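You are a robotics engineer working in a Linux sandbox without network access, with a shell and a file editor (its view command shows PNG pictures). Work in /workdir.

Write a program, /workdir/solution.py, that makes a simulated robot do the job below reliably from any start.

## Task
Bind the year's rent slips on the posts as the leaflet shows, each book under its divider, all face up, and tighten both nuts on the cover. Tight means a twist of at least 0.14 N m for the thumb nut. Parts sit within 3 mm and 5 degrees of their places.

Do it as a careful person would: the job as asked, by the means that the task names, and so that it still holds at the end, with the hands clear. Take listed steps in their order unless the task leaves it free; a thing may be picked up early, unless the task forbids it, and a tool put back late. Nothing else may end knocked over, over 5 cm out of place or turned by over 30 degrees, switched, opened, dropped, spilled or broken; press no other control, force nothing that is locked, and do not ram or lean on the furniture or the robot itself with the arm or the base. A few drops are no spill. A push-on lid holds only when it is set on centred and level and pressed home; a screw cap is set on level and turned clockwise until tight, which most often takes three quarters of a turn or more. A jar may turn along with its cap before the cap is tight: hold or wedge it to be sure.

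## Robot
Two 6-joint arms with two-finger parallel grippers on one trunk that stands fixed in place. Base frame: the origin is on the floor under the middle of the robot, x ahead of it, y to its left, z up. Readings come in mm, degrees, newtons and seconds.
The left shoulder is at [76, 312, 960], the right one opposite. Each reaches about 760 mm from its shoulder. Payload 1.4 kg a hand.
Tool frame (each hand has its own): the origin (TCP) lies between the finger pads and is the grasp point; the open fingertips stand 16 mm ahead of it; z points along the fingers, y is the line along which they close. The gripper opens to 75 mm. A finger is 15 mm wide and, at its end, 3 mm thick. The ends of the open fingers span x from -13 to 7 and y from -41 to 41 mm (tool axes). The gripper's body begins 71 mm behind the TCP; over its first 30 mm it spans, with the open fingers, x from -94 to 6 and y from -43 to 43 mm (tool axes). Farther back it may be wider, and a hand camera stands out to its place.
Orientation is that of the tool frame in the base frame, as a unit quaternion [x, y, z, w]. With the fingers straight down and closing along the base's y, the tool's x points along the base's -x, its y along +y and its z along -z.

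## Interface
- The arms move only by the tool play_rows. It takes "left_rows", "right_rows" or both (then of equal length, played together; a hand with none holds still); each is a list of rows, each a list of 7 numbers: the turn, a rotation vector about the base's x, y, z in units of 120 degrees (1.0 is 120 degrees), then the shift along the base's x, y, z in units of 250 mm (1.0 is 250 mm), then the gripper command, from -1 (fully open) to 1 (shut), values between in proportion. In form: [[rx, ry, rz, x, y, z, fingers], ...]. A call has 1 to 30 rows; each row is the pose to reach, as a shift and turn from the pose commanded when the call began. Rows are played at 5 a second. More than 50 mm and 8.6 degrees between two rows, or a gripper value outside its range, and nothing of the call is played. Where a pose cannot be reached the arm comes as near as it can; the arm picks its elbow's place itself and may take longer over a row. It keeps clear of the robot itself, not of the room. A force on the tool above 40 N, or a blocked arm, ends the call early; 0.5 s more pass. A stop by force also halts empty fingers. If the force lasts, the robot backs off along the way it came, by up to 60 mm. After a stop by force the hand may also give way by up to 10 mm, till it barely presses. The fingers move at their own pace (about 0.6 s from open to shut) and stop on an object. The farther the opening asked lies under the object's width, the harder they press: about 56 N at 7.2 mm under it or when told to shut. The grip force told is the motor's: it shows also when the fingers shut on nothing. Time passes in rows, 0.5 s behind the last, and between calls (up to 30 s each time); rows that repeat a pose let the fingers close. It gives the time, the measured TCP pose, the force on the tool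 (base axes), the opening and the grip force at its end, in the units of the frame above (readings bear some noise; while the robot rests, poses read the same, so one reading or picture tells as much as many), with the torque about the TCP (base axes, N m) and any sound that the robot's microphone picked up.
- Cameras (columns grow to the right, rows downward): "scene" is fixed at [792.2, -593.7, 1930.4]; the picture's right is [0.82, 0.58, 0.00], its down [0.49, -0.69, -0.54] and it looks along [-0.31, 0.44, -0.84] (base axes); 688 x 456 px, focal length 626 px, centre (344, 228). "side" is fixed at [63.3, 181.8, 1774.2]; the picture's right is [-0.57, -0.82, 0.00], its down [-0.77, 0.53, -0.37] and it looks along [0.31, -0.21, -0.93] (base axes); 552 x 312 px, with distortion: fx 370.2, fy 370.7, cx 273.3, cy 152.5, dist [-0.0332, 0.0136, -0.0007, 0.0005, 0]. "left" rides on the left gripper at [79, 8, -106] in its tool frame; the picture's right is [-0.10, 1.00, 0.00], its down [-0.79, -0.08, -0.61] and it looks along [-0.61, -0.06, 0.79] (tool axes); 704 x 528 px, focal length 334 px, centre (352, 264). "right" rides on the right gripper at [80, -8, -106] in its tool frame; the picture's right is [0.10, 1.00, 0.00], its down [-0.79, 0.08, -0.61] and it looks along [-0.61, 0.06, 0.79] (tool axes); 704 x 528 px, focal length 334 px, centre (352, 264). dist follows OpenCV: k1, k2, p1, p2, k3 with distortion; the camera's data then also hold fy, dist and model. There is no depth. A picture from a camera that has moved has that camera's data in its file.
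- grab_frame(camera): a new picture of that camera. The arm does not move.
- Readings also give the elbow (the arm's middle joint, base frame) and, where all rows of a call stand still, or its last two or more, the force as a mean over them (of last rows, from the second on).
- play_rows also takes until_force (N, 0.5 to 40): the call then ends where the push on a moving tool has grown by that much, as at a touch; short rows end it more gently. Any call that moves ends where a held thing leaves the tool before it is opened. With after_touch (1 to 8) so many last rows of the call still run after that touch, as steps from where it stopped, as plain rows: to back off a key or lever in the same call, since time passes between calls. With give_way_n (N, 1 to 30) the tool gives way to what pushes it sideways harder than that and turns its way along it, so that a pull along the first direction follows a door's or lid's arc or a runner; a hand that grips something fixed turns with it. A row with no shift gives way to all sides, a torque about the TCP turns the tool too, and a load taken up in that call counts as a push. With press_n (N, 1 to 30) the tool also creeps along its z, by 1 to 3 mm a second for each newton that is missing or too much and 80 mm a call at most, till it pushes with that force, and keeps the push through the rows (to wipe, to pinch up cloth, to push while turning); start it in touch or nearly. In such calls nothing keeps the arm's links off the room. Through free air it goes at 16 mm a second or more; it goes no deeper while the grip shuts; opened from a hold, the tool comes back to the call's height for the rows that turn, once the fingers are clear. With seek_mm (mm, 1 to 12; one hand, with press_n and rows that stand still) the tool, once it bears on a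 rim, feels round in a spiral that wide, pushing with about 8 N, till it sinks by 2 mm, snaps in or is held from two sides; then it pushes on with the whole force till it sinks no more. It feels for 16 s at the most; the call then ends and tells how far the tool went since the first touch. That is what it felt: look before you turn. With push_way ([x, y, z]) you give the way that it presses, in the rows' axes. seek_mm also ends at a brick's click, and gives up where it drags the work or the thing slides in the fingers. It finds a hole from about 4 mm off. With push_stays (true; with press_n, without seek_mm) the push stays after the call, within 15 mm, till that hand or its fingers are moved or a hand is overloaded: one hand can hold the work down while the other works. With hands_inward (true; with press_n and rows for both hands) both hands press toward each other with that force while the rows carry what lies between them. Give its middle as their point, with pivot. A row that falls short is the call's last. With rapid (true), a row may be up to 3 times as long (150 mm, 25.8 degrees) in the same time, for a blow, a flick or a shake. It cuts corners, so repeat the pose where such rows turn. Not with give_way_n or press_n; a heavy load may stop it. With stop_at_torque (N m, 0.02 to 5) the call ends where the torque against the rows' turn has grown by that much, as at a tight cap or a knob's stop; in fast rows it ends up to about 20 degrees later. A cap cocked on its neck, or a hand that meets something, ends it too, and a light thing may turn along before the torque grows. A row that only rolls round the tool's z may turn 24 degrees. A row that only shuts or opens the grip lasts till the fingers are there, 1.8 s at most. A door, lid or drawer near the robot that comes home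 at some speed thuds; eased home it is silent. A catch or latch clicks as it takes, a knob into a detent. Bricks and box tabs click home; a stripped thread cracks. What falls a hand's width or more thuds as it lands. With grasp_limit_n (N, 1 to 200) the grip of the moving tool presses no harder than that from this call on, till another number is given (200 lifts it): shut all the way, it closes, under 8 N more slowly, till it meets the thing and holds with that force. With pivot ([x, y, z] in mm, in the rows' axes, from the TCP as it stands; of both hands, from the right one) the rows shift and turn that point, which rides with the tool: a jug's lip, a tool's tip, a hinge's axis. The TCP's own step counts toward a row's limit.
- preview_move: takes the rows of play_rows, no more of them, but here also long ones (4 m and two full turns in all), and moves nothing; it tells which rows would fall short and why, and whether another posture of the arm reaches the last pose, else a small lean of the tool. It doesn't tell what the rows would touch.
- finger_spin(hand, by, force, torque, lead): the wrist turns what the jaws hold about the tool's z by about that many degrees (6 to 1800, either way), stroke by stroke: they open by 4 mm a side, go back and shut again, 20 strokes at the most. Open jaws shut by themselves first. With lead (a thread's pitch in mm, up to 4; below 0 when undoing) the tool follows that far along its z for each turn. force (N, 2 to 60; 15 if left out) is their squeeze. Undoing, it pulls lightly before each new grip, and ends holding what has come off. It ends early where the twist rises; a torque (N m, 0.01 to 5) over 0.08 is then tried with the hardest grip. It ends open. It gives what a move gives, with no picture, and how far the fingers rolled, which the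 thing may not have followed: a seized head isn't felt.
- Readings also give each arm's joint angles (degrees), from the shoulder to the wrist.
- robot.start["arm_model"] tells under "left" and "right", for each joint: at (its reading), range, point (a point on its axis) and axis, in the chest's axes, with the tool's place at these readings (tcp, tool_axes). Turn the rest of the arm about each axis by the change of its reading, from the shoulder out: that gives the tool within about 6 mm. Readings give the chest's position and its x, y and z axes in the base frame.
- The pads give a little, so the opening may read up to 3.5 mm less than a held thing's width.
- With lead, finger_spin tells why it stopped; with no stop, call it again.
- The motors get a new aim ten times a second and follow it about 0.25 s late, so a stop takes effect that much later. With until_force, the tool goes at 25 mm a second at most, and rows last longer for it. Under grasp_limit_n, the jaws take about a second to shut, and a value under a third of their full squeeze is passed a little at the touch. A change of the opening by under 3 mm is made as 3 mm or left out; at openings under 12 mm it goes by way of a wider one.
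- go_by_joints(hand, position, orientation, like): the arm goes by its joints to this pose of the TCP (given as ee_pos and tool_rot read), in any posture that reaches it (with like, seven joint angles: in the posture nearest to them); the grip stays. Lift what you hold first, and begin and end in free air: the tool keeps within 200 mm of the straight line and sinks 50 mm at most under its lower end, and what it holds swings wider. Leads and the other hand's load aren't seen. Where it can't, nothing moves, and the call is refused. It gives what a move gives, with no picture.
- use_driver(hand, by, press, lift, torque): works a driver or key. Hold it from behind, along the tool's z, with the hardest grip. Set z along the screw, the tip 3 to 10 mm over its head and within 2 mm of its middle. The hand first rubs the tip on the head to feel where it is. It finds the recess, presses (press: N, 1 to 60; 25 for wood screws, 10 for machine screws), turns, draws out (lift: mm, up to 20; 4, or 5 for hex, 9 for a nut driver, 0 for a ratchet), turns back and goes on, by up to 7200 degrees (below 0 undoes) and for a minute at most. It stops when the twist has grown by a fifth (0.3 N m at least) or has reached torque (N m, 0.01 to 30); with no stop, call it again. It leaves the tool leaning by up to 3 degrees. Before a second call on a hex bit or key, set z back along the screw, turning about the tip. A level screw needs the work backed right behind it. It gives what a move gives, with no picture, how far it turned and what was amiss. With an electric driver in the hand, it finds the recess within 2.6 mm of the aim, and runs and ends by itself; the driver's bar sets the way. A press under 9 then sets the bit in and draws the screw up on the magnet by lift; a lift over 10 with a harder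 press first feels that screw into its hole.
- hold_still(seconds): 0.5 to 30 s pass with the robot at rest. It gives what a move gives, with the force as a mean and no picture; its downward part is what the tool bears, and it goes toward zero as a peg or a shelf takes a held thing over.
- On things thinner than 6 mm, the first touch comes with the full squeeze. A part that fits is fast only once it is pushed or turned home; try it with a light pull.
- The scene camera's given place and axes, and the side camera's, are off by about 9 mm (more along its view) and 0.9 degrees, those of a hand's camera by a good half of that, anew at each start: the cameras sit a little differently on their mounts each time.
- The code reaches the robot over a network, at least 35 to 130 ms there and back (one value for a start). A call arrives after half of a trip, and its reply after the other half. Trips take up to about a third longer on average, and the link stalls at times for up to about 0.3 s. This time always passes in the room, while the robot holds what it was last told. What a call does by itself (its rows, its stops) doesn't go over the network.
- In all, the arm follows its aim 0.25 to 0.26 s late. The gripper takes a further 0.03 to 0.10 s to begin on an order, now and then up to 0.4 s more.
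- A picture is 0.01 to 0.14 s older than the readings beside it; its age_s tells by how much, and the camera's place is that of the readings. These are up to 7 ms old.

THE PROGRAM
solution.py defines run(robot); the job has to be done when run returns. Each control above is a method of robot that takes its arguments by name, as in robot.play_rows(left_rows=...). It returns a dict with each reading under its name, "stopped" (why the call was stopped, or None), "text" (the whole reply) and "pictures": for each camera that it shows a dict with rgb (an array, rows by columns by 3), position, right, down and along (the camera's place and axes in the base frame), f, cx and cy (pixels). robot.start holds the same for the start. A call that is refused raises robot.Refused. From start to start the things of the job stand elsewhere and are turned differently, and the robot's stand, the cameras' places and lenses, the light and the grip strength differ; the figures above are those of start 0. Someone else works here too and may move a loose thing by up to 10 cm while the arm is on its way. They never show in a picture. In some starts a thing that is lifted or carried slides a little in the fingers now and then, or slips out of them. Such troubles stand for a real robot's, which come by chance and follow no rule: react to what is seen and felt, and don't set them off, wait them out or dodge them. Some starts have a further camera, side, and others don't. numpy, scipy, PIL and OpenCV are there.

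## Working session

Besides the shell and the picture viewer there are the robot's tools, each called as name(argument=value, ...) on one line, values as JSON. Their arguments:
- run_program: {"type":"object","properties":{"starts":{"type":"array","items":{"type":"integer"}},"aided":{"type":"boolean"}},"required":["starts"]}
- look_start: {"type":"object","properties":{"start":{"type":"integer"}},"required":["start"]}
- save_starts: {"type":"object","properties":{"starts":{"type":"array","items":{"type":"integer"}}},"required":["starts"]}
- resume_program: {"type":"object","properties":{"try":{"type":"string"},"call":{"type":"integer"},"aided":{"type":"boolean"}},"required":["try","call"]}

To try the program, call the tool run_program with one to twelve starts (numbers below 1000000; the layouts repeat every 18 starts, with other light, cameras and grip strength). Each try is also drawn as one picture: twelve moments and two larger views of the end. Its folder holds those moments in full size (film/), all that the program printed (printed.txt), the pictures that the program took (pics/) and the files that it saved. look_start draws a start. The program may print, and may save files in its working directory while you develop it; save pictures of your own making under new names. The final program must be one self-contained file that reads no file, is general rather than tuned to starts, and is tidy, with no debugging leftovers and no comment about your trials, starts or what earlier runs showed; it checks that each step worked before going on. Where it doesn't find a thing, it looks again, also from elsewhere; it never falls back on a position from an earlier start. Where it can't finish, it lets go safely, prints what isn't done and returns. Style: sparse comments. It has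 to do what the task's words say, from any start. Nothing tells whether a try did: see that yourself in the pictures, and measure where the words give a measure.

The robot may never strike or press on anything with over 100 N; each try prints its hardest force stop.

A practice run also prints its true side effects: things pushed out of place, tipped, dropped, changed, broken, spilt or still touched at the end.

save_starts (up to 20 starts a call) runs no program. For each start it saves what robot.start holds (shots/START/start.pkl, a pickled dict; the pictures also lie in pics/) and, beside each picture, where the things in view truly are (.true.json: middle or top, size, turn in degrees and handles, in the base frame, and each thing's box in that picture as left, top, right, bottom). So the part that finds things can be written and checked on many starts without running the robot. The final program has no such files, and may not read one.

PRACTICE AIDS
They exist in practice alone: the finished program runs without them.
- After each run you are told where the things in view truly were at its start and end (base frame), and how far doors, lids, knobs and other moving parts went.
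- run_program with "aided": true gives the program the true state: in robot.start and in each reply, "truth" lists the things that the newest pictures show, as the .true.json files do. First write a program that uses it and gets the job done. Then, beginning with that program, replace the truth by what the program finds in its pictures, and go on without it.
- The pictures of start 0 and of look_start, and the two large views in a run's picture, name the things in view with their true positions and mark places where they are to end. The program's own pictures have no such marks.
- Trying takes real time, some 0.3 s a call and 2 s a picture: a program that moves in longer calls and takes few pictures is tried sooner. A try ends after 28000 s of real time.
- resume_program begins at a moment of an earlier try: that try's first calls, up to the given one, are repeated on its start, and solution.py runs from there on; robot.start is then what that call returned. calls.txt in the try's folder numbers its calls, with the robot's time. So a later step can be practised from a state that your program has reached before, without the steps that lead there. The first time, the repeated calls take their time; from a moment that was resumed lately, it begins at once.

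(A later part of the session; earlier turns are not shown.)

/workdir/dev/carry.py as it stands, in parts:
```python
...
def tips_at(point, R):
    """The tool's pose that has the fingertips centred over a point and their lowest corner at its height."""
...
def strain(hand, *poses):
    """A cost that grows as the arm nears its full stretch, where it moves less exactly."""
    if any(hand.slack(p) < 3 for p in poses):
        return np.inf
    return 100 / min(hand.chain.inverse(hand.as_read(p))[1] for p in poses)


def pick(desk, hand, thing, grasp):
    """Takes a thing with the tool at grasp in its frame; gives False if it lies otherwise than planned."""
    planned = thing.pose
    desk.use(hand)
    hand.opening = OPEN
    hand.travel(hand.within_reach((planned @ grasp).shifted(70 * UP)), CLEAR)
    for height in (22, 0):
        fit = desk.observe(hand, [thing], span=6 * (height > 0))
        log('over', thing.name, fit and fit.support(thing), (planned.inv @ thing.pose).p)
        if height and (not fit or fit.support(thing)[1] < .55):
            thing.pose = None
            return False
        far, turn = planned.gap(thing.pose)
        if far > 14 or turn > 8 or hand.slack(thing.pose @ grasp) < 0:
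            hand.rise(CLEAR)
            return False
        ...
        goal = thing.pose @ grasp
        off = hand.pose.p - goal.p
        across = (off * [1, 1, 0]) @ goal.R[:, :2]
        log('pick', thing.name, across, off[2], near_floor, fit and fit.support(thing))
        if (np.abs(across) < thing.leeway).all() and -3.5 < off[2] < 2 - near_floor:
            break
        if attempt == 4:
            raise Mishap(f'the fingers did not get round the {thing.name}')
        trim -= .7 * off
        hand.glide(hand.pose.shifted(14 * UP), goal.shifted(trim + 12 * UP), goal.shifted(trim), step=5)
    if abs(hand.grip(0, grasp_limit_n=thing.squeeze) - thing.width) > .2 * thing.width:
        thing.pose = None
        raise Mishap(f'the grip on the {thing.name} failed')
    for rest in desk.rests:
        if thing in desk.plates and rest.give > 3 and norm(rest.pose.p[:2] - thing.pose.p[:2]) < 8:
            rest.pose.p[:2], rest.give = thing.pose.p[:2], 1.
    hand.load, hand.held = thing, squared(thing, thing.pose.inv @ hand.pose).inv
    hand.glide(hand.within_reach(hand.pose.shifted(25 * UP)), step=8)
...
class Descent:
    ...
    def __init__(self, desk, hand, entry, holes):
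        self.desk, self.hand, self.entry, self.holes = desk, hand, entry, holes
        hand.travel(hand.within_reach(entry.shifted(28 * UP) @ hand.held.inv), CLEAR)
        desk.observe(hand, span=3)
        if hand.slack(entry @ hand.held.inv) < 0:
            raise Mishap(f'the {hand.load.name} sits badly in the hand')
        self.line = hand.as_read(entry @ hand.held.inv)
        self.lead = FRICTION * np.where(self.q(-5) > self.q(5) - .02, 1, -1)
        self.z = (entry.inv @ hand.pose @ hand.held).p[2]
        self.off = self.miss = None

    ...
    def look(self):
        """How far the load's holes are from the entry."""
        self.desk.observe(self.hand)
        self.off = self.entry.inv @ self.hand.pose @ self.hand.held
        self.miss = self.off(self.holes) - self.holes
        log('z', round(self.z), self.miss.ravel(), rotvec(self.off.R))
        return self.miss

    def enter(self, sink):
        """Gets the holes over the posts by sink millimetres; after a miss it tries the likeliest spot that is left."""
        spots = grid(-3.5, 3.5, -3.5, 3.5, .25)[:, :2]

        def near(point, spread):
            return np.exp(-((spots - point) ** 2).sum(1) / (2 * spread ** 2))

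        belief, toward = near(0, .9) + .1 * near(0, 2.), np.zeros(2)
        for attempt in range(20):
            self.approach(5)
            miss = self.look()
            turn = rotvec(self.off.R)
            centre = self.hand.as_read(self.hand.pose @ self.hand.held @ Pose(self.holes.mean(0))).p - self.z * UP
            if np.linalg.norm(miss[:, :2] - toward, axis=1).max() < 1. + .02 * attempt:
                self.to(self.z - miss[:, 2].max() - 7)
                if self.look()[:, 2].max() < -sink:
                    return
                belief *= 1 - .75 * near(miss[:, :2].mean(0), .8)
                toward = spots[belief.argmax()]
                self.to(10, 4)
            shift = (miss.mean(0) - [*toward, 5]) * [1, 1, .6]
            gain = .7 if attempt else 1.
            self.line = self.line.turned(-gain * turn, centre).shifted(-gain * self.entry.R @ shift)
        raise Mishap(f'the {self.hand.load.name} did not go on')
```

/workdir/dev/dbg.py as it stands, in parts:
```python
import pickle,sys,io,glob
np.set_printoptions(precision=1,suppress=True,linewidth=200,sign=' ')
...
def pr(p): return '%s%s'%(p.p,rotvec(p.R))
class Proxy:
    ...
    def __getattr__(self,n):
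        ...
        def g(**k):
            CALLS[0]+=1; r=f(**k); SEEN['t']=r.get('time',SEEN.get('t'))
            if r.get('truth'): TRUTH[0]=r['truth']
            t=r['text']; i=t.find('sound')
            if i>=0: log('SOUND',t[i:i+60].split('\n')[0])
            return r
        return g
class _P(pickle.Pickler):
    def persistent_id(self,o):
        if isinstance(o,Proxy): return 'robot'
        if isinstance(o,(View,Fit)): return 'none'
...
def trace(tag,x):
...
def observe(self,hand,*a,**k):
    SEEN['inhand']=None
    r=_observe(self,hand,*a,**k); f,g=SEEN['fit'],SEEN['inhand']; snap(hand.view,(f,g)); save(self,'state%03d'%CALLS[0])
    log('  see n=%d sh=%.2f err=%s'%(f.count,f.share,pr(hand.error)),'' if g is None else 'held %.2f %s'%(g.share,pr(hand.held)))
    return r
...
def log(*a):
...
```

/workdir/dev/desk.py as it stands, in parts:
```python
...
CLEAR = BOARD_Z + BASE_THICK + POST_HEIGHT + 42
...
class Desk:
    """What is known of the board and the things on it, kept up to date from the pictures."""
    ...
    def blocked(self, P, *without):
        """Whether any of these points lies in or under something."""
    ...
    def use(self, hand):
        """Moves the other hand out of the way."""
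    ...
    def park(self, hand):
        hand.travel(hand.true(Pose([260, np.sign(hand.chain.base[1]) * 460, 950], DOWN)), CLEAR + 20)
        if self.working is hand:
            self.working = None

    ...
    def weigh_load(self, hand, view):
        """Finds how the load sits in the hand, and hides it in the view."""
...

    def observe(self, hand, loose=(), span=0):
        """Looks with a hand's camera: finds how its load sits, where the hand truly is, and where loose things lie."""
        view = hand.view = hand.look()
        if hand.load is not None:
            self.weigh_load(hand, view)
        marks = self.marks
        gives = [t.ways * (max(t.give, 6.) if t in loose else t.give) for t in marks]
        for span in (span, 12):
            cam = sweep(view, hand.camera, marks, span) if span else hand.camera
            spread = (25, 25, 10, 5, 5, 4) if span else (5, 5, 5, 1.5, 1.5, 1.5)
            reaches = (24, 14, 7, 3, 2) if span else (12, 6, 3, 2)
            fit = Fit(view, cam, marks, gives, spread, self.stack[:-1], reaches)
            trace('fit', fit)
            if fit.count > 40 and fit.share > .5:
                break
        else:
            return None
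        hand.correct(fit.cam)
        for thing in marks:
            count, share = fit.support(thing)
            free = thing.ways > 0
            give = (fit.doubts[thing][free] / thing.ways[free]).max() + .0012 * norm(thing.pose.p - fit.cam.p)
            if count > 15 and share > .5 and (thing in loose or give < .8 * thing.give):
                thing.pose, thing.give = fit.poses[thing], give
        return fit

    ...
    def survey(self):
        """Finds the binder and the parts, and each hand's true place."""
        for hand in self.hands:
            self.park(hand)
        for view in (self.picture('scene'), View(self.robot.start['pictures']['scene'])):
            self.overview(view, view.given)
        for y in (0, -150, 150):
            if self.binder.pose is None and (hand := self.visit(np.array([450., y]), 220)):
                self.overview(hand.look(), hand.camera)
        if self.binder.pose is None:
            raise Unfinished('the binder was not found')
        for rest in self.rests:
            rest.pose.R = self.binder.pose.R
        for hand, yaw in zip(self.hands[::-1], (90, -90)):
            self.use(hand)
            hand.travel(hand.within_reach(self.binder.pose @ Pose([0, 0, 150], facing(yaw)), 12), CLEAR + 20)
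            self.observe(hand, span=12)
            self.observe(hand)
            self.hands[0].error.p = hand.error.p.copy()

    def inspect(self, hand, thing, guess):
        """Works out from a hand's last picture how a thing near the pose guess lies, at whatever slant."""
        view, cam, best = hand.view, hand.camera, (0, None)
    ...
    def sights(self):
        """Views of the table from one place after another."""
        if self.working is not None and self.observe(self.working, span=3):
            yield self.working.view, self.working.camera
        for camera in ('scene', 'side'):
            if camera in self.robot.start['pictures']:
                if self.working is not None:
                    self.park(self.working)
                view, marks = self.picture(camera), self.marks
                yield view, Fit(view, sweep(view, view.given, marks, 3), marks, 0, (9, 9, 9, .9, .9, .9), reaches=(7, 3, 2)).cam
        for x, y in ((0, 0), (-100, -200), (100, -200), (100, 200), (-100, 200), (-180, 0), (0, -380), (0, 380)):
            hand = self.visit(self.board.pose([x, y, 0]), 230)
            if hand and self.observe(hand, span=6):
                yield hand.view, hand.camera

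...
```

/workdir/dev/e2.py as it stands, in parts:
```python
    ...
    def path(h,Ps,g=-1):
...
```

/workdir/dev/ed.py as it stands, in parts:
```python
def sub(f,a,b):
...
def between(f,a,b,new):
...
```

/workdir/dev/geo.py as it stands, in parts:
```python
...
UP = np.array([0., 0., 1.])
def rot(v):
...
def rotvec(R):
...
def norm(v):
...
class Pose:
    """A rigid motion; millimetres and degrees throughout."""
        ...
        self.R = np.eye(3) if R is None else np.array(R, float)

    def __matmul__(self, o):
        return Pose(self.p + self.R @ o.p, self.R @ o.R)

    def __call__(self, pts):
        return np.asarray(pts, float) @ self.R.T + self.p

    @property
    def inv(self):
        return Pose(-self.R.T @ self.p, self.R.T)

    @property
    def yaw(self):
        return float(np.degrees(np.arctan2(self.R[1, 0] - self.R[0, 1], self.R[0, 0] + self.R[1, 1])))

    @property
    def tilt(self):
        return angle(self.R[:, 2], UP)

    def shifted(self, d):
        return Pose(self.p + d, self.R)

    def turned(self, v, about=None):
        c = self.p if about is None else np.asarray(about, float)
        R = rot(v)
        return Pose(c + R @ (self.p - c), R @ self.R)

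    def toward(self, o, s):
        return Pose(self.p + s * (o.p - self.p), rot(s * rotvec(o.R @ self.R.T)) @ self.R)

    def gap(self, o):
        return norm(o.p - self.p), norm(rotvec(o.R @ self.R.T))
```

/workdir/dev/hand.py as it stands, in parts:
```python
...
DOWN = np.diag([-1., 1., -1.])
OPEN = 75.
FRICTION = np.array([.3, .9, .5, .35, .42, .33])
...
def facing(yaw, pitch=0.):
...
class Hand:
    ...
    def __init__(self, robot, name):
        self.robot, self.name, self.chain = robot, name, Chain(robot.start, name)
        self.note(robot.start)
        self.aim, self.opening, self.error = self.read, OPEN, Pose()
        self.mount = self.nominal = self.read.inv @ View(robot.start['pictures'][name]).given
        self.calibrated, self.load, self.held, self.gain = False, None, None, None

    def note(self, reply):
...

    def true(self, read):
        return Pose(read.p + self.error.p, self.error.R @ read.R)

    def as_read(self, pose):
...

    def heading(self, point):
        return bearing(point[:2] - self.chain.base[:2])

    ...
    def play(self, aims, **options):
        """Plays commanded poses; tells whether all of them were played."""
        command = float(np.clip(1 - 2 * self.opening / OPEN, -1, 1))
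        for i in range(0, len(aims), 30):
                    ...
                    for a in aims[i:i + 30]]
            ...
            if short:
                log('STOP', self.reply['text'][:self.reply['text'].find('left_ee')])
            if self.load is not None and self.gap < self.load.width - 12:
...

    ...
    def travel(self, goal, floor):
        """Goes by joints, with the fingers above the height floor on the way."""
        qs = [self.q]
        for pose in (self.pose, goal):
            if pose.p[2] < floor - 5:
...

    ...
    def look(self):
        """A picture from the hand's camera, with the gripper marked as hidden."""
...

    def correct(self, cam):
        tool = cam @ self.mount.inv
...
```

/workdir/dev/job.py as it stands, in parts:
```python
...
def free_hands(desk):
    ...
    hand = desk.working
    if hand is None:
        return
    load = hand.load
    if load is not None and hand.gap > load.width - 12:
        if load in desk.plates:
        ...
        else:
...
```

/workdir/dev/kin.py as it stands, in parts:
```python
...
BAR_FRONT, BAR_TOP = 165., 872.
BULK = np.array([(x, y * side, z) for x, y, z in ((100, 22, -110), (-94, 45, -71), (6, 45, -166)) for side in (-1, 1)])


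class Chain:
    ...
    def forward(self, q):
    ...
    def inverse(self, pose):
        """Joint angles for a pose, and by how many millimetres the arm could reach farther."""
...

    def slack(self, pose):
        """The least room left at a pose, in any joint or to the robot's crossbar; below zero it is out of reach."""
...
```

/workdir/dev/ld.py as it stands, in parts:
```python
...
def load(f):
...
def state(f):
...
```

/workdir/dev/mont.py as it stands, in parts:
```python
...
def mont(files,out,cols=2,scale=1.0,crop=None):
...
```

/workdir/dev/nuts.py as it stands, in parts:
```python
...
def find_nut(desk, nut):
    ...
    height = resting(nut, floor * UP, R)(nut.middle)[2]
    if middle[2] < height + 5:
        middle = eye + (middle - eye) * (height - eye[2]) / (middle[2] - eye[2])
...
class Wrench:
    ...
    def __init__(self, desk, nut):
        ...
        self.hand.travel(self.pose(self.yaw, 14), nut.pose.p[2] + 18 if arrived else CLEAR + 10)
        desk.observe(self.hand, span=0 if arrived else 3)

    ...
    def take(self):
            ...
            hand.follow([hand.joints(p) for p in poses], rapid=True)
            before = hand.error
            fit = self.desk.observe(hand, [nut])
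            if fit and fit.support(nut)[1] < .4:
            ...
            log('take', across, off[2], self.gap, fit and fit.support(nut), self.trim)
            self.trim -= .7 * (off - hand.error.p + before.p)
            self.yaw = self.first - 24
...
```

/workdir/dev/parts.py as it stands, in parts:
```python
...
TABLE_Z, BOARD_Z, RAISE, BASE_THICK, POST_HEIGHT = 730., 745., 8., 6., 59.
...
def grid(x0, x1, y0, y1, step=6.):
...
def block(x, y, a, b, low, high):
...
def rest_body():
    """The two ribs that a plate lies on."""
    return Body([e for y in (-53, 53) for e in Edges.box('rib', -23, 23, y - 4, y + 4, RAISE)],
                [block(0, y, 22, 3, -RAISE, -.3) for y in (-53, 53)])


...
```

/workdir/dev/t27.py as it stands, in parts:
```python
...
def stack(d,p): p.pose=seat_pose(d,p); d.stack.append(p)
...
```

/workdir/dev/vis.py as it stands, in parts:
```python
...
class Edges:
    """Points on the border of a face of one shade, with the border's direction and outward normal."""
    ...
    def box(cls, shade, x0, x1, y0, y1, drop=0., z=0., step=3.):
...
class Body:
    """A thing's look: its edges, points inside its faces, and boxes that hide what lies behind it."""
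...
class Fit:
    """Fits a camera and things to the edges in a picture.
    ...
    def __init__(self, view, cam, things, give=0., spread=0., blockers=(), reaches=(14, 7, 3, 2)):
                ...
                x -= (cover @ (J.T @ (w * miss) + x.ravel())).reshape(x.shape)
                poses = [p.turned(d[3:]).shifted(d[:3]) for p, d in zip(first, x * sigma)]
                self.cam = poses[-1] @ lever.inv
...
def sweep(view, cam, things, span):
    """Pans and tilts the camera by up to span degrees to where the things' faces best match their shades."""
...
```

```bash
cd /workdir; python3 dev/sum.py 021 | cut -c1-200 | grep -v ' nut '; for s in 5 8 17; do echo == $s; n=$(grep -n 'placed cover' runs/021_start$s/log.txt | cut -d: -f1); tail -n +$n runs/021_start$s/log.txt | grep -v -E ' (take|turn) ' | awk '/wrench/{w=1} /SAVED/{w=0} !w' | grep -v ' z ' | awk '!/ see / || /sh=0\.[0-4]/' | head -42 | cut -c1-130; done
```

```text
== 021_start17
10 yellow book 16.41 left [-0. 3.7 8.9][119.3 119.3 -15.7] None off 1.64 t=54 | looks 2 downs 2
34 yellow divider 24.70 left [-0. 18.9 10. ][116.4 116.4 -20.5] None off 0.83 t=92 | looks 4 downs 2
62 green book 14.76 left [-0. 3.7 8.9][119.3 119.3 -15.7] None off 1.48 t=122 | looks 2 downs 2
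86 green divider 29.97 right [-0. -4.9 10. ][-116.4 116.4 20.5] None off 1.30 t=184 | looks 8 downs 5
129 blue book 18.26 left [-0. 3.7 8.9][119.3 119.3 -15.7] None off 1.36 t=230 | looks 4 downs 4
161 blue divider 14.85 left [-0. 3.7 9.9][119.3 119.3 -15.7] None off 0.55 t=256 | looks 1 downs 2
181 red book 27.44 right [-0. -4.9 9. ][-116.4 116.4 20.5] None off 0.87 t=320 | looks 5 downs 11
230 red divider 17.43 left [-0. 3.7 9.9][119.3 119.3 -15.7] None off 1.14 t=357 | looks 3 downs 2
255 cover 19.51 left [-0. 4.9 9. ][116.4 116.4 -20.5] None off 0.60 t=389 | looks 4 downs 2
== 021_start5
 AIM
11 yellow book 25.63 left [-0. 4.9 9. ][116.4 116.4 -20.5] None off 2.03 t=75 | looks 7 downs 4
52 yellow divider 14.68 right [-0. -1. 9.4][-124.7 124.7 5.4] None off 2.11 t=157 | looks 16 downs 3
108 green book 12.18 right [-0. -1. 8.4][-124.7 124.7 5.4] None off 0.81 t=188 | looks 3 downs 2
134 green divider 13.60 right [-0. -1. 9.4][-124.7 124.7 5.4] None off 0.54 t=220 | looks 3 downs 2
159 blue book 11.97 right [-0. -1. 8.4][-124.7 124.7 5.4] None off 1.02 t=254 | looks 2 downs 4
187 blue divider 29.45 left [-0. 4.9 10. ][116.4 116.4 -20.5] None off 1.09 t=322 | looks 12 downs 4
236 red book 15.32 right [-0. -1. 8.4][-124.7 124.7 5.4] None off 1.50 t=369 | picks 2 | looks 2 downs 7
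272 red divider 18.15 right [-0. -4.9 10. ][-116.4 116.4 20.5] None off 0.89 t=394 | looks 2 downs 2
294 cover 45.65 left [-0. 18.9 9. ][116.4 116.4 -20.5] None {298 locate cover 0.96 [ 552. 4. 758.]} {300 inspect cover 180.0 [ 104. 71.8 9.4][-0.2 1.4 -0.2] 1.37}
300 cover 47.50 left [-0. 20.2 8.9][113.4 113.4 -25.1] None off 1.06 t=436 | looks 3 downs 2
== 021_start8
10 yellow book 98.11 left [-0.7 21.4 8.7][110.1 108.5 -26.4] None AIM AIM off 0.92 t=100 | looks 6 downs 16
74 yellow divider 25.74 right [ 0. -4.2 8.3][-119.3 -119.3 -15.7] None off 1.21 t=134 | looks 1 downs 2
97 green book 25.75 right [-0. -4.9 9. ][-116.4 116.4 20.5] None off 1.33 t=184 | looks 6 downs 3
132 green divider 72.62 right [-1.1 4.1 8.3][ 134.8 -103.5 17.8] [ 394.2 -302.3 756. ] AIM
149 green divider 22.47 right [ 0. -4.2 8.3][-119.3 -119.3 -15.7] None off 1.20 t=236 | looks 1 downs 2
170 blue book 19.55 right [ 0. -2.9 7.2][-122. -122. -10.7] None off 1.57 t=276 | looks 3 downs 5
203 blue divider 64.47 left [-0. 4.9 10. ][116.4 116.4 -20.5] [ 391.5 -146.7 756. ]
220 blue divider 22.83 right [ 0. -2.9 8.2][-122. -122. -10.7] None off 1.70 t=336 | looks 1 downs 2
241 red book 21.14 right [ 0. -2.9 7.2][-122. -122. -10.7] None off 1.24 t=362 | looks 2 downs 2
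263 red divider 44.56 right [ -0. -20.2 9.9][-113.4 113.4 25.1] None off 0.68 t=395 | looks 3 downs 2
287 cover 90.19 left [-2.9 22. 8.3][ 85.5 122.1 -27. ] [ 390.7 -146.2 758. ]
304 cover 23.16 right [ 0. -2.9 7.2][-122. -122. -10.7] None off 1.00 t=460 | looks 2 downs 2
== 5
323 placed cover (157 0.97) [-0.2  0.5 -0.6][-0.2 -0.2  0. ] 1.06
323 SAVED t=436
326 inspect nut 70.0 [ 17.  -98.   10.4][-0.9 -0.8 -0.9] 1.20
326 nut 11.70 right [-0.6 -3.6  9.4][-107.9  128.6   14.2]
328 over nut (68 0.97) [ 0.   1.6  0. ]
330 over nut (61 0.87) [ 0.1  1.4  0. ]
332 pick nut [ 1.3  1.5] 2.66 False (63 0.90)
334 pick nut [ 0.9 -1.5] 3.85 False (64 0.91)
336 pick nut [ 0.5  2.8] 2.14 False (64 0.91)
338 pick nut [-0.6 -3.3] 3.60 False (58 0.83)
340 pick nut [-3.2 -2. ] 7.98 False (69 0.99)
343 inspect nut 70.0 [ 17.2 -97.1   8.1][ 1.5  0.3  4.2] 1.57
343 nut 11.54 right [-0.6 -3.6  9.4][-107.9  128.6   14.2]
345 over nut (68 0.97) [ 0.1 -0.1  0. ]
347 over nut (66 0.94) [-0.  -0.3  0. ]
349 pick nut [ 2.4  2.2] -2.02 False (65 0.93)
438 SAVED t=667
439 AIM [ 0.4  0.8  0.6 -0.8  0.7  1.2]
441 inspect nut 70.0 [-195.8   -4.2   -5.8][-132.8  113.3    9.1] 172.11
441 shift 147.44 right [255.7 -79.  758.1][ -72.6 -125.7  -25. ] [ 438.6 -222.2  745. ] 100.00
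443 over nut (16 0.23) [ 0.  0.  0.]
444 locate nut 0.68 [249. -68. 757.]
446   see n=117 sh=0.34 err=[ 9.5 -6.   3.7][ 0.8  0.1  1.5] 
448 locate nut 0.71 [264. -80. 757.]
450 inspect nut 70.0 [-198.7   -1.1  -11.9][-176.   -19.3   -6.5] 174.91
450 shift 149.04 right [247.5 -57.6 752.1][ 105.4 -105.4   36.3] [ 438.6 -222.2  745. ] 100.00
452 over nut (55 0.79) [-2.3  0.3  0. ]
454 over nut (59 0.84) [-1.4  0.6  0. ]
456 pick nut [ 2.2  0.4] 22.50 False (65 0.93)
458 pick nut [ 0.6 -0.9] 27.33 False (58 0.83)
460 pick nut [ 1.   0.7] 30.25 False (63 0.89)
462 pick nut [ 2.4  2.3] 29.74 False (49 0.70)
463 STOP time: 722.6

464 pick nut [ 0.7  2.2] 39.65 False (50 0.71)
466 STOP time: 725.6

467   see n=107 sh=0.26 err=[ 12.1 -10.6  11.7][-0.8  6.3  0.1] 
468 locate nut 0.82 [ 387. -191.  757.]
471 AIM [-0.7 -0.8 -0.6  1.6 -0.5  0.1]
473 AIM [ 0.1 -1.7  3.3 -1.5 -0.9  0.8]
475   see n=61 sh=0.46 err=[11.3 10.6 -7.7][ 2.6  3.4  2.1] 
== 8
327 placed cover (177 0.98) [ 0.4 -0.2 -0.5][ 0.   0.8  0.1] 1.00
327 SAVED t=460
329 inspect nut 70.0 [ -52.7 -133.1    7.1][-0.5 -1.1  3.7] 1.22
329 nut 16.38 right [-4.6 -1.7  9.5][-27.8 157.8   4.9]
331 over nut (70 1.00) [-0.2 -0.6  0. ]
333 over nut (69 0.99) [-0.4  0.6  0. ]
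335 pick nut [ 2.3  0.6] -1.69 False (67 1.00)
425 SAVED t=655
427   see n=81 sh=0.20 err=[18.3 -4.6  0.4][-0.2 -2.7 -3.2] 
428   see n=83 sh=0.24 err=[18.3 -4.6  0.4][-0.2 -2.7 -3.2] 
430 locate nut 0.57 [ 333.   22.  757.]
431 AIM [ 0.5 -0.1  1.7 -0.6 -0.2  1.3]
433 inspect nut 62.228573 [-184.7   80.9   -0.1][ -3.1 -39.3   2.8] 39.40
433 shift 13.70 right [ 314.9   12.8  756.5][173.4  -3.   46.4] [ 391.6 -146.   745. ] 0.60
437 over nut (51 0.73) [ 1.7 -0.8 -1.5]
439 over nut (40 0.57) [ 2.1 -0.5 -1.8]
441 pick nut [ 2.8 -3. ] 9.48 False (43 0.61)
442 STOP time: 688.7

443 pick nut [-0.7 -1.8] 13.81 False (38 0.54)
444 STOP time: 690.7

445 pick nut [-1.2  3.2] 16.66 False (46 0.66)
446 STOP time: 692.8

447 pick nut [ 0.1  3.8] 14.90 False (45 0.64)
448 STOP time: 694.8

449 pick nut [-1.1  3.3] 15.05 False (41 0.59)
452 inspect nut 62.228573 [-181.8   77.1    1.7][ -3.1 -40.8   7.1] 40.91
452 shift 15.64 right [ 317.6    8.8  759.7][ -0.6 146.    0.2] [ 391.6 -146.   745. ] 0.91
453 AIM [-0.5  0.7 -1.8  2.3  0.6  0.4]
455 over nut (24 0.34) [ 0.  0.  0.]
456 locate nut 0.90 [ 312.   10.  757.]
458 inspect nut 58.514286 [-185.9   79.8    0.7][  0.1 -40.2   0.4] 40.15
458 shift 16.57 right [ 315.2   11.4  759.1][ -2.  154.    0.5] [ 391.6 -146.   745. ] 0.15
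460 over nut (30 0.43) [ 0.  0.  0.]
461 locate nut 0.89 [ 315.   10.  757.]
463 inspect nut 68.01428 [-181.5   79.9  -11.4][  1.9 -20.5  -9.1] 20.58
463 shift 12.85 right [ 316.9   11.2  750.4][ -2.3 154.    0.5] [ 391.6 -146.   745. ] 4.58
465 over nut (48 0.69) [ 0.1  0.2 -0.1]
466 STOP time: 726.0
== 17
281 placed cover (179 0.99) [ 0.  -0.  -0.4][-0.1 -0.1  0.2] 0.60
281 SAVED t=389
283 AIM [ 0.1  0.3  1.4 -1.1  0.2  0.2]
285   see n=24 sh=0.13 err=[-2.1 -6.5 -2.1][-1.   0.9 -0.7] 
286 locate nut 0.95 [ 540. -101.  757.]
287 AIM [ 0.3 -1.7  2.2 -1.6 -0.4 -0.3]
289   see n=55 sh=0.17 err=[ -1.2 -17.5 -11.8][ 6.6 -3.7  6. ] 
291 locate nut 0.89 [543. -95. 757.]
293   see n=61 sh=0.17 err=[ -1.2 -17.5 -11.8][ 6.6 -3.7  6. ] 
295 locate nut 0.57 [ 312. -242.  757.]
297   see n=84 sh=0.14 err=[ -1.2 -17.5 -11.8][ 6.6 -3.7  6. ] 
300 locate nut 0.94 [543. -98. 757.]
303   see n=48 sh=0.15 err=[ -1.2 -17.5 -11.8][ 6.6 -3.7  6. ] 
305   see n=223 sh=0.25 err=[ -1.2 -17.5 -11.8][ 6.6 -3.7  6. ] 
307   see n=181 sh=0.38 err=[ -1.2 -17.5 -11.8][ 6.6 -3.7  6. ] 
310 locate nut 0.88 [540. -95. 757.]
313   see n=54 sh=0.17 err=[ -1.2 -17.5 -11.8][ 6.6 -3.7  6. ] 
316 locate nut 0.18 [ 405.  325.  757.]
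318 locate nut 0.31 [ 522. -248.  757.]
321   see n=51 sh=0.29 err=[ -1.2 -17.5 -11.8][ 6.6 -3.7  6. ] 
324 locate nut 0.28 [ 519.  166.  757.]
```

```bash
cd /workdir; python3 - <<'E'
import sys; sys.path.insert(0,'dev')
from mont import mont
f=lambda s,n:f'runs/021_start{s}/d{n:03d}.jpg'
mont([f(17,285),f(17,286),f(17,289),f(8,427),f(8,439),f(8,441),f(5,443),f(5,454),f(5,456)],'pics/a.png',3,.72,None)
E
awk '$1>=439 && $1<=460' runs/021_start5/log.txt | grep see | cut -c1-100;  awk '$1>=281 && $1<=289' runs/021_start17/log.txt | grep see | cut -c1-100; awk '$1>=425 && $1<=443' runs/021_start8/log.txt | grep see | cut -c1-100
```

```text
441   see n=299 sh=0.81 err=[11.7 -8.9 -1.4][-0.6  2.2  1.6] 
443   see n=241 sh=0.68 err=[ 9.5 -5.9  4.3][ 0.7  0.2  1.5] 
444   see n=226 sh=0.80 err=[ 9.5 -6.   3.7][ 0.8  0.1  1.5] 
446   see n=117 sh=0.34 err=[ 9.5 -6.   3.7][ 0.8  0.1  1.5] 
450   see n=274 sh=0.66 err=[12.8 -7.6  8.4][-0.3  3.5  1.2] 
452   see n=202 sh=0.76 err=[15.4 -8.6  6. ][-1.1  5.7  0.2] 
454   see n=139 sh=0.82 err=[15.9 -9.4 10.4][-1.6  7.6 -0.2] 
456   see n=141 sh=0.76 err=[14.5 -9.2 12.9][-1.4  7.3 -0.2] 
458   see n=134 sh=0.67 err=[15.1 -8.8 15.2][-1.8  8.  -0. ] 
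460   see n=156 sh=0.71 err=[13.9 -8.3 17.4][-2.3  7.4  0. ] 
281   see n=600 sh=0.91 err=[-0.6  0.7 -0.1][ 0.3 -0.6 -0.3] 
285   see n=24 sh=0.13 err=[-2.1 -6.5 -2.1][-1.   0.9 -0.7] 
286   see n=101 sh=0.59 err=[ -1.2 -17.5 -11.8][ 6.6 -3.7  6. ] 
289   see n=55 sh=0.17 err=[ -1.2 -17.5 -11.8][ 6.6 -3.7  6. ] 
427   see n=81 sh=0.20 err=[18.3 -4.6  0.4][-0.2 -2.7 -3.2] 
428   see n=83 sh=0.24 err=[18.3 -4.6  0.4][-0.2 -2.7 -3.2] 
433   see n=501 sh=0.89 err=[19.2 -6.4 -2.8][ 2.3 -1.5  2.4] 
437   see n=278 sh=0.90 err=[ 8.7 -4.2  5.8][ 4.  -1.3 -2.9] 
439   see n=186 sh=0.72 err=[ 8.2 -4.2  6.6][ 4.6 -0.6 -2.4] 
441   see n=174 sh=0.69 err=[ 9.  -6.3  8.6][ 4.8 -0.9 -2.7] 
443   see n=178 sh=0.70 err=[ 9.7 -5.9  6.5][ 5.1 -0.9 -2.6] 
```

View /workdir/pics/a.png

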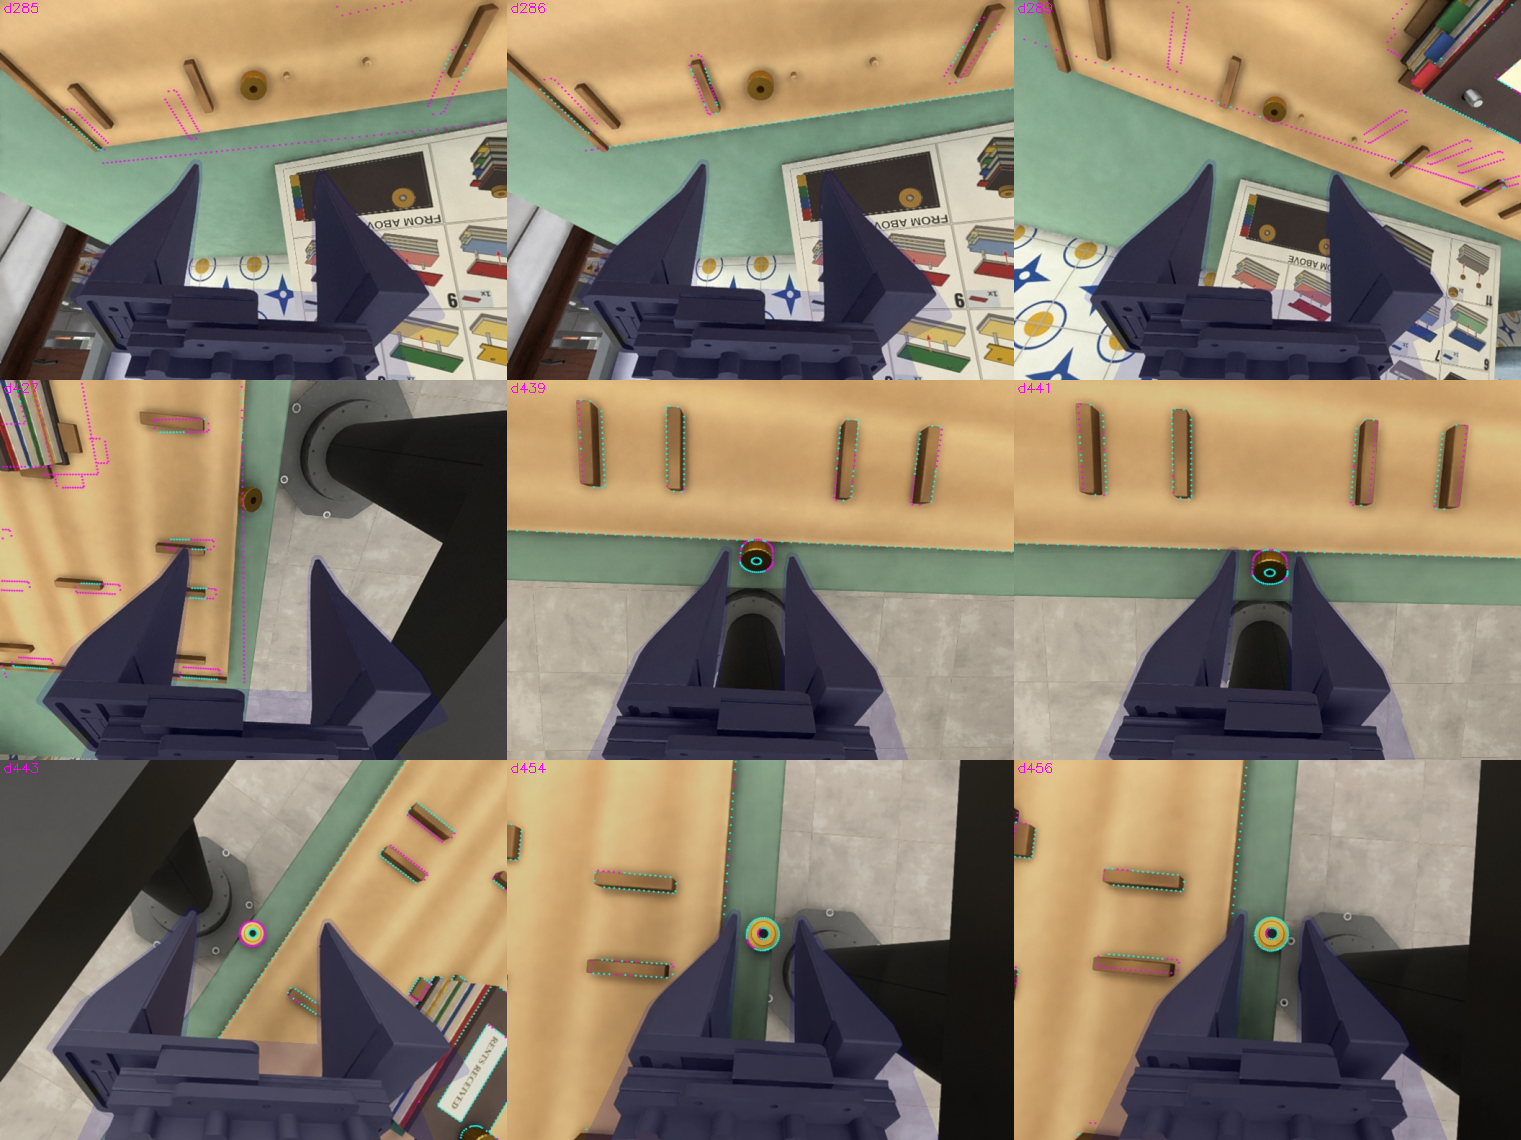

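```bash
cd /workdir/dev; cat > t29.py <<'E'
from ld import *
import re
def data(run):
    run=glob.glob('/workdir/runs/%s*'%run)[0]; out={'left':[],'right':[]}
    for l in open(run+'/log.txt'):
        m=re.match(r'(\d+)   see n=(\d+) sh=([\d.]+)',l)
        if m and int(m[2])>330 and float(m[3])>.78:
            d=state(run+'/state%03d.pkl'%int(m[1])); h=d.working
            if h is None: continue
            out[h.name].append((int(m[1]),h.q,h.read,h.pose,h.chain.inverse(h.aim)[0]-h.q,h.load is not None)); out[h.name+'c']=h.chain
    return out
if __name__=='__main__':
    D={r:data(r) for r in ('021_start5','021_start8','021_start17','019_start9','019_start3','019_start1','018_start0')}
    pickle.dump(D,open('/tmp/err.pkl','wb'))
E
python3 t29.py; cat > t30.py <<'E'
from ld import *
D=pickle.load(open('/tmp/err.pkl','rb'))
def jac(ch,q):
    p=ch.forward(q); J=np.zeros((6,6))
    for j in range(6):
        o=ch.forward(q+np.eye(6)[j]*.01); J[:,j]=np.r_[o.p-p.p,rotvec(o.R@p.R.T)]/.01
    return J
W=np.array([1/2,1/2,1/2,1/.5,1/.5,1/.5])
def cols(ch,q,read,lag,mode):
    J=jac(ch,q); C=[J,np.eye(6)[:,:3]]; sig=[2]*6+[25,25,4]
    if 'm' in mode: C.append(np.r_[np.zeros((3,3)),read.R]); sig+=[.7]*3; C.append(np.r_[read.R,np.zeros((3,3))]); sig+=[2]*3
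    if 'y' in mode: C.append(np.r_[np.radians(np.cross(UP,read.p-[450,0,0])),UP][:,None]); sig+=[1]
    if 'g' in mode: C.append(J*(J[2]/5)); sig+=[1]*6
    if 'b' in mode: C.append(J*np.clip(lag/FRICTION,-1,1)); sig+=[.5]*6
    return np.hstack(C)*sig
for run,d in D.items():
  for hn in ('left','right'):
    L=d[hn]
    if len(L)<15: continue
    # thin: keep one sample per distinct posture
    K=[L[0]]
    for x in L[1:]:
        if np.abs(x[1]-K[-1][1]).max()>6: K.append(x)
    Y=[np.r_[x[3].p-x[2].p,rotvec(x[3].R@x[2].R.T)] for x in K]
    s='%s %s n=%d const %s'%(run[4:],hn[0],len(K),np.sqrt(np.mean(np.diff(Y,axis=0)**2,0)).round(1))
    for mode in ('','my','myg','mygb'):
        A=np.vstack([cols(d[hn+'c'],x[1],x[2],x[4],mode)*W[:,None] for x in K]); y=np.concatenate([v*W for v in Y])
        x=np.linalg.solve(A.T@A+np.eye(A.shape[1]),A.T@y); r=(y-A@x).reshape(-1,6)/W
        s+=' %s:%.1f/%.2f'%(mode,np.sqrt((r[:,:3]**2).sum(1).mean()),np.sqrt((r[:,3:]**2).sum(1).mean()))
        if mode=='myg': xs=x[:6]*2
    print(s,xs.round(1))
E
python3 t30.py
```

```text
start5 r n=29 const [ 1.   2.9  1.   0.7  0.5  0.2] :2.5/0.31 my:2.4/0.32 myg:2.3/0.31 mygb:2.1/0.26 [-0.8  1.1 -0.6  0.8 -1.7 -2.5]
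start8 l n=11 const [ 3.1  2.8  2.3  0.4  1.2  0.3] :2.2/0.37 my:2.0/0.38 myg:2.0/0.35 mygb:1.7/0.34 [-0.6  0.4 -0.2  0.1  2.   1.7]
start8 r n=38 const [ 3.9  4.   1.9  1.2  0.6  0.2] :2.3/0.44 my:2.1/0.41 myg:1.9/0.36 mygb:1.7/0.34 [ 0.8 -1.3  0.5 -3.9  1.   3.9]
start17 l n=40 const [ 1.9  1.4  1.3  0.2  0.2  0.1] :1.7/0.36 my:1.6/0.36 myg:1.5/0.29 mygb:1.3/0.26 [-0.6 -0.9  0.2 -0.2  0.3 -1.2]
start17 r n=9 const [ 1.9  2.2  1.7  0.4  0.4  0.2] :1.2/0.21 my:1.2/0.20 myg:1.1/0.18 mygb:0.6/0.13 [ 0.6 -0.3 -0.1  0.6  0.2  1.3]
start9 l n=8 const [ 1.2  2.2  1.9  0.6  0.4  0.3] :1.5/0.31 my:1.2/0.29 myg:1.1/0.25 mygb:1.0/0.16 [ 0.3  0.1  0.2  1.5  0.7 -2.9]
start9 r n=46 const [ 1.2  1.3  1.   0.3  0.4  0.2] :1.4/0.42 my:1.2/0.28 myg:1.2/0.27 mygb:1.0/0.25 [-0.2 -0.8  0.7 -1.3 -1.1 -1. ]
start3 r n=37 const [ 2.8  2.4  1.7  0.6  0.7  0.3] :1.5/0.31 my:1.4/0.30 myg:1.4/0.30 mygb:1.0/0.27 [ 0.  -0.3  0.5  0.5  2.5  2.7]
start1 l n=38 const [ 3.2  3.1  1.8  0.5  0.4  0.3] :2.1/0.43 my:2.1/0.43 myg:2.0/0.39 mygb:1.7/0.36 [ 1.  -0.8 -0.3  1.5 -0.6  0.7]
start0 l n=21 const [ 1.3  3.2  1.5  0.7  0.9  0.4] :1.9/0.52 my:1.8/0.47 myg:1.8/0.45 mygb:1.6/0.43 [ 0.6 -0.7  0.3 -2.4  3.   0.7]
start0 r n=18 const [ 4.3  7.8  2.9  1.7  0.8  0.2] :2.6/0.39 my:2.2/0.35 myg:2.2/0.33 mygb:1.7/0.31 [-0.  -0.7  1.1  5.  -0.4  0.7]
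```

```bash
cd /workdir/dev; python3 - <<'E'
from ed import *
sub('geo.py','''    def gap(self, o):
        return norm(o.p - self.p), norm(rotvec(o.R @ self.R.T))
''','''    def step_to(self, o):
        return np.r_[o.p - self.p, rotvec(o.R @ self.R.T)]

    def stepped(self, step):
        return self.turned(step[3:]).shifted(step[:3])

    def gap(self, o):
        step = self.step_to(o)
        return norm(step[:3]), norm(step[3:])
''')
sub('geo.py','''        return Pose(self.p + s * (o.p - self.p), rot(s * rotvec(o.R @ self.R.T)) @ self.R)''','''        return self.stepped(s * self.step_to(o))''')
sub('vis.py','poses = [p.turned(d[3:]).shifted(d[:3]) for p, d in zip(first, x * sigma)]','poses = [p.stepped(d) for p, d in zip(first, x * sigma)]')
sub('kin.py','''BULK = np.array([(x, y * side, z) for x, y, z in ((100, 22, -110), (-94, 45, -71), (6, 45, -166)) for side in (-1, 1)])
''','''BULK = np.array([(100, y, -110) for y in (-22, 22)] +
                [(x, y, z) for x in (-94, 6) for y in (-45, 45) for z in (-71, -120, -166)])
''')
between('kin.py','    def slack(self',None,'''
class Arm:
    """A chain whose joint readings and foot are a little off; by how much is learnt from one look per posture."""
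    SPREAD = np.array([1., 1., 1., 2.5, 2.5, 2.5, 25., 25., 4.])
    NOISE = np.array([1.5, 1.5, 1.5, .3, .3, .3])

    def __init__(self, chain):
        self.chain, self.offsets, self.shift, self.looks = chain, np.zeros(6), np.zeros(3), []

    def forward(self, q):
        return self.chain.forward(q + self.offsets).shifted(self.shift)

    def inverse(self, pose):
        q, spare = self.chain.inverse(pose.shifted(-self.shift))
        return q - self.offsets, spare

    def slack(self, pose):
        """The least room left at a pose, in any joint or to the robot's crossbar; below zero it is out of reach."""
        q, spare = self.inverse(pose)
        room = np.minimum(q - self.chain.limits[:, 0], self.chain.limits[:, 1] - q)
        x, _, z = (pose(BULK) - self.shift).T
        return min(room.min(), spare - 6., np.maximum(x - BAR_FRONT, z - BAR_TOP).min())

    def learn(self, q, pose):
        expected = self.forward(q)
        J = np.column_stack([100 * expected.step_to(self.forward(q + .01 * e)) for e in np.eye(6)] + [np.eye(6, 3)])
        seen = expected.step_to(pose) + J @ np.r_[self.offsets, self.shift]
        self.looks = [look for look in self.looks if np.abs(look[0] - q).max() > 8]
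        self.looks.append((q, J * self.SPREAD / self.NOISE[:, None], seen / self.NOISE))
        A, b = (np.concatenate([look[i] for look in self.looks]) for i in (1, 2))
        self.offsets, self.shift = np.split(self.SPREAD * np.linalg.solve(A.T @ A + np.eye(9), A.T @ b), [6])
''')
sub('hand.py','''        self.note(robot.start)
        self.aim, self.opening, self.error = self.read, OPEN, Pose()
''','''        self.arm = Arm(self.chain)
        self.note(robot.start)
        self.aim, self.opening, self.error = self.read, OPEN, np.zeros(6)
''')
between('hand.py','    def true(self, read)','    def heading','''    @property
    def q(self):
        return self.chain.inverse(self.read)[0]

    @property
    def pose(self):
        return self.arm.forward(self.q).stepped(self.error)

    @property
    def camera(self):
        return self.pose @ self.mount

    def joints(self, pose):
        return self.arm.inverse(pose.stepped(-self.error))[0]

    def slack(self, pose):
        return self.arm.slack(pose)

''')
sub('hand.py','''        qs = [self.q]
        for pose in (self.pose, goal):''','''        qs, self.error = [self.q], np.zeros(6)
        for pose in (self.pose, goal):''')
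between('hand.py','    def correct(self',None,'''    def correct(self, cam, sure):
        tool = cam @ self.mount.inv
        if sure:
            self.arm.learn(self.q, tool)
        self.error = self.arm.forward(self.q).step_to(tool)
''')
sub('hand.py',"log('STOP', self.reply['text'][:self.reply['text'].find('left_ee')])","log('STOP', self.reply['stopped'], self.reply[self.name + '_wrist_force'])")
sub('desk.py','hand.travel(hand.true(Pose([260, np.sign(hand.chain.base[1]) * 460, 950], DOWN)), CLEAR + 20)','hand.travel(Pose(hand.arm.shift + [260, np.sign(hand.chain.base[1]) * 460, 950], DOWN), CLEAR + 20)')
between('desk.py','    def observe(self','        for thing in marks:','''    def find_camera(self, hand, gives):
        """Fits a hand's camera to its picture, near where the arm is thought to be and then farther from there."""
        view, marks, known = hand.view, self.marks, len(hand.arm.looks)
        expected = hand.arm.forward(hand.q).stepped(hand.error / 2) @ hand.mount
        best = None
        for span in (0, 2, 5) if known else (12, 6):
            cam = sweep(view, expected, marks, span) if span else expected
            spread = (25, 25, 10, 5, 5, 4) if not known else (6, 6, 5, 1.2, 1.2, 1.2) if span or known < 3 else (3, 3, 3, .5, .5, .5)
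            fit = Fit(view, cam, marks, gives, spread, self.stack[:-1], (24, 14, 7, 3, 2) if span else (14, 7, 3, 2))
            far, turn = expected.gap(fit.cam)
            if (known < 3 or far < 20 and turn < 3) and (best is None or fit.count > best.count):
                best = fit
            trace('fit', best or fit)
            if best and best.share > .7:
                break
        return best if best and best.count > 40 and best.share > .5 else None

    def observe(self, hand, loose=()):
        """Looks with a hand's camera: finds how its load sits, where the hand truly is, and where loose things lie."""
        hand.view = hand.look()
        if hand.load is not None:
            self.weigh_load(hand, hand.view)
        marks = self.marks
        fit = self.find_camera(hand, [t.ways * (max(t.give, 6.) if t in loose else t.give) for t in marks])
        if fit is None:
            return None
        hand.correct(fit.cam, fit.count > 300 and fit.share > .75)
''')
s=open('desk.py').read()
s=s.replace(', span=12)',')').replace(', span=6)',')').replace(', span=3)',')')
s=s.replace('''            self.observe(hand)
            self.observe(hand)
            self.hands[0].error.p = hand.error.p.copy()
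''','''            self.observe(hand)
            self.observe(hand)
            for other in self.hands:
                other.arm.shift = other.arm.shift if other.arm.looks else hand.arm.shift
''')
s=s.replace('''                if hand is None or not self.observe(hand):
                    break
''','''                if hand is None:
                    break
                self.observe(hand)
''')
s=s.replace('''        if self.working is not None and self.observe(self.working):
''','''        if self.working is not None:
            self.observe(self.working)
''')
s=s.replace('''            if hand and self.observe(hand):
''','''            if hand:
                self.observe(hand)
''')
open('desk.py','w').write(s)
s=open('carry.py').read()
s=s.replace(', span=6 * (height > 0))',')').replace(', span=3)',')')
s=s.replace('hand.chain.inverse(hand.as_read(p))[1]','hand.arm.inverse(p)[1]')
s=s.replace('self.line = hand.as_read(entry @ hand.held.inv)','self.line = hand.chain.forward(hand.joints(entry @ hand.held.inv))')
s=s.replace('centre = self.hand.as_read(self.hand.pose @ self.hand.held @ Pose(self.holes.mean(0))).p - self.z * UP','centre = (self.hand.read @ self.hand.held)(self.holes.mean(0)) - self.z * UP')
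s=s.replace('        trim -= .7 * off\n','        trim = np.clip(trim - .7 * off, -6, 6)\n')
open('carry.py','w').write(s)
sub('nuts.py','desk.observe(self.hand, span=0 if arrived else 3)','desk.observe(self.hand)')
sub('nuts.py','before = hand.error\n','before = hand.pose.p\n')
sub('nuts.py','self.trim -= .7 * (off - hand.error.p + before.p)','self.trim = np.clip(self.trim - .7 * (before - goal.p), -8, 8)')
sub('nuts.py','    if middle[2] < height + 5:','    if middle[2] < height + 5 or not desk.blocked(np.array([[*middle[:2], floor + 1]]), nut):')
sub('parts.py','''    return Body([e for y in (-53, 53) for e in Edges.box('rib', -23, 23, y - 4, y + 4, RAISE)],
                [block(0, y, 22, 3, -RAISE, -.3) for y in (-53, 53)])''','''    return Body([e for y in (-53, 53) for e in Edges.box('rib', -23, 23, y - 4, y + 4, RAISE)],
                [block(0, y, 22, 3, -RAISE, -.3) for y in (-53, 53)],
                [('rib', np.concatenate([grid(-20, 20, y - 2, y + 2) for y in (-53, 53)]) - 3 * UP, .5)])''')
sub('dbg.py',"f.count,f.share,pr(hand.error))","f.count,f.share,str(hand.error)+('' if r else ' FAIL'))")
sub('dbg.py',"""            if i>=0: log('SOUND',t[i:i+60].split('\\n')[0])
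""","""            if i>=0: log('SOUND',t[i:i+60].split('\\n')[0])
            x=[l for l in t.split('\\n') if l.strip() and not re.match(r'(time|left_|right_|chest|camera|age_s)',l)]
            if x and n!='grab_frame': log('TEXT',' '.join(x)[:260])
""")
sub('dbg.py','import pickle,sys,io,glob','import pickle,sys,io,glob,re')
E
grep -n 'span\|as_read\|\.true(\|\.error' desk.py carry.py plates.py nuts.py job.py hand.py | cut -c1-150
cat > e11.py <<'E'
def run(robot):
    robot = trace('robot', robot)
    desk = trace('desk', Desk(robot))
    desk.survey()
    for hand in desk.hands: log(hand.arm.offsets,hand.arm.shift)
    c=desk.binder.pose([-195,-2,-19.5])
    f=open('prev.txt','w')
    for hand in desk.hands:
        desk.use(hand); hand.travel(Pose(c+[70,0,130],facing(hand.heading(c))),CLEAR); desk.observe(hand)
        for yaw in range(-180,180,30):
            for pitch in (-42,-20,0,20,30,38):
                pose=tips_at(c,facing(yaw,pitch)); q,spare=hand.arm.inverse(pose)
                if np.minimum(q-hand.chain.limits[:,0],hand.chain.limits[:,1]-q).min()<2: continue
                rows=[]
                for p in (pose.shifted(60*UP),pose):
                    a=hand.chain.forward(hand.joints(p)); s=hand.aim.step_to(a); rows.append([*map(float,s[3:]/120),*map(float,s[:3]/250),0.])
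                try: t=robot._r.preview_move(**{hand.name+'_rows':rows})['text']
                except robot.Refused as e: t='REF '+str(e)
                x,_,z=(pose(BULK)-hand.arm.shift).T
                print(hand.name,yaw,pitch,'%.0f'%np.maximum(x-BAR_FRONT,z-BAR_TOP).min(),q.round(),t.replace('\n',' '),file=f)
    f.close()
E
cd ..; python3 dev/build.py e11
```

```text
desk.py:115:        expected = hand.arm.forward(hand.q).stepped(hand.error / 2) @ hand.mount
desk.py:117:        for span in (0, 2, 5) if known else (12, 6):
desk.py:118:            cam = sweep(view, expected, marks, span) if span else expected
desk.py:119:            spread = (25, 25, 10, 5, 5, 4) if not known else (6, 6, 5, 1.2, 1.2, 1.2) if span or known < 3 else (3, 3, 3, .5, .5, .5)
desk.py:120:            fit = Fit(view, cam, marks, gives, spread, self.stack[:-1], (24, 14, 7, 3, 2) if span else (14, 7, 3, 2))
hand.py:50:        self.aim, self.opening, self.error = self.read, OPEN, np.zeros(6)
hand.py:64:        return self.arm.forward(self.q).stepped(self.error)
hand.py:71:        return self.arm.inverse(pose.stepped(-self.error))[0]
hand.py:137:        qs, self.error = [self.q], np.zeros(6)
hand.py:203:        self.error = self.arm.forward(self.q).step_to(tool)
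```

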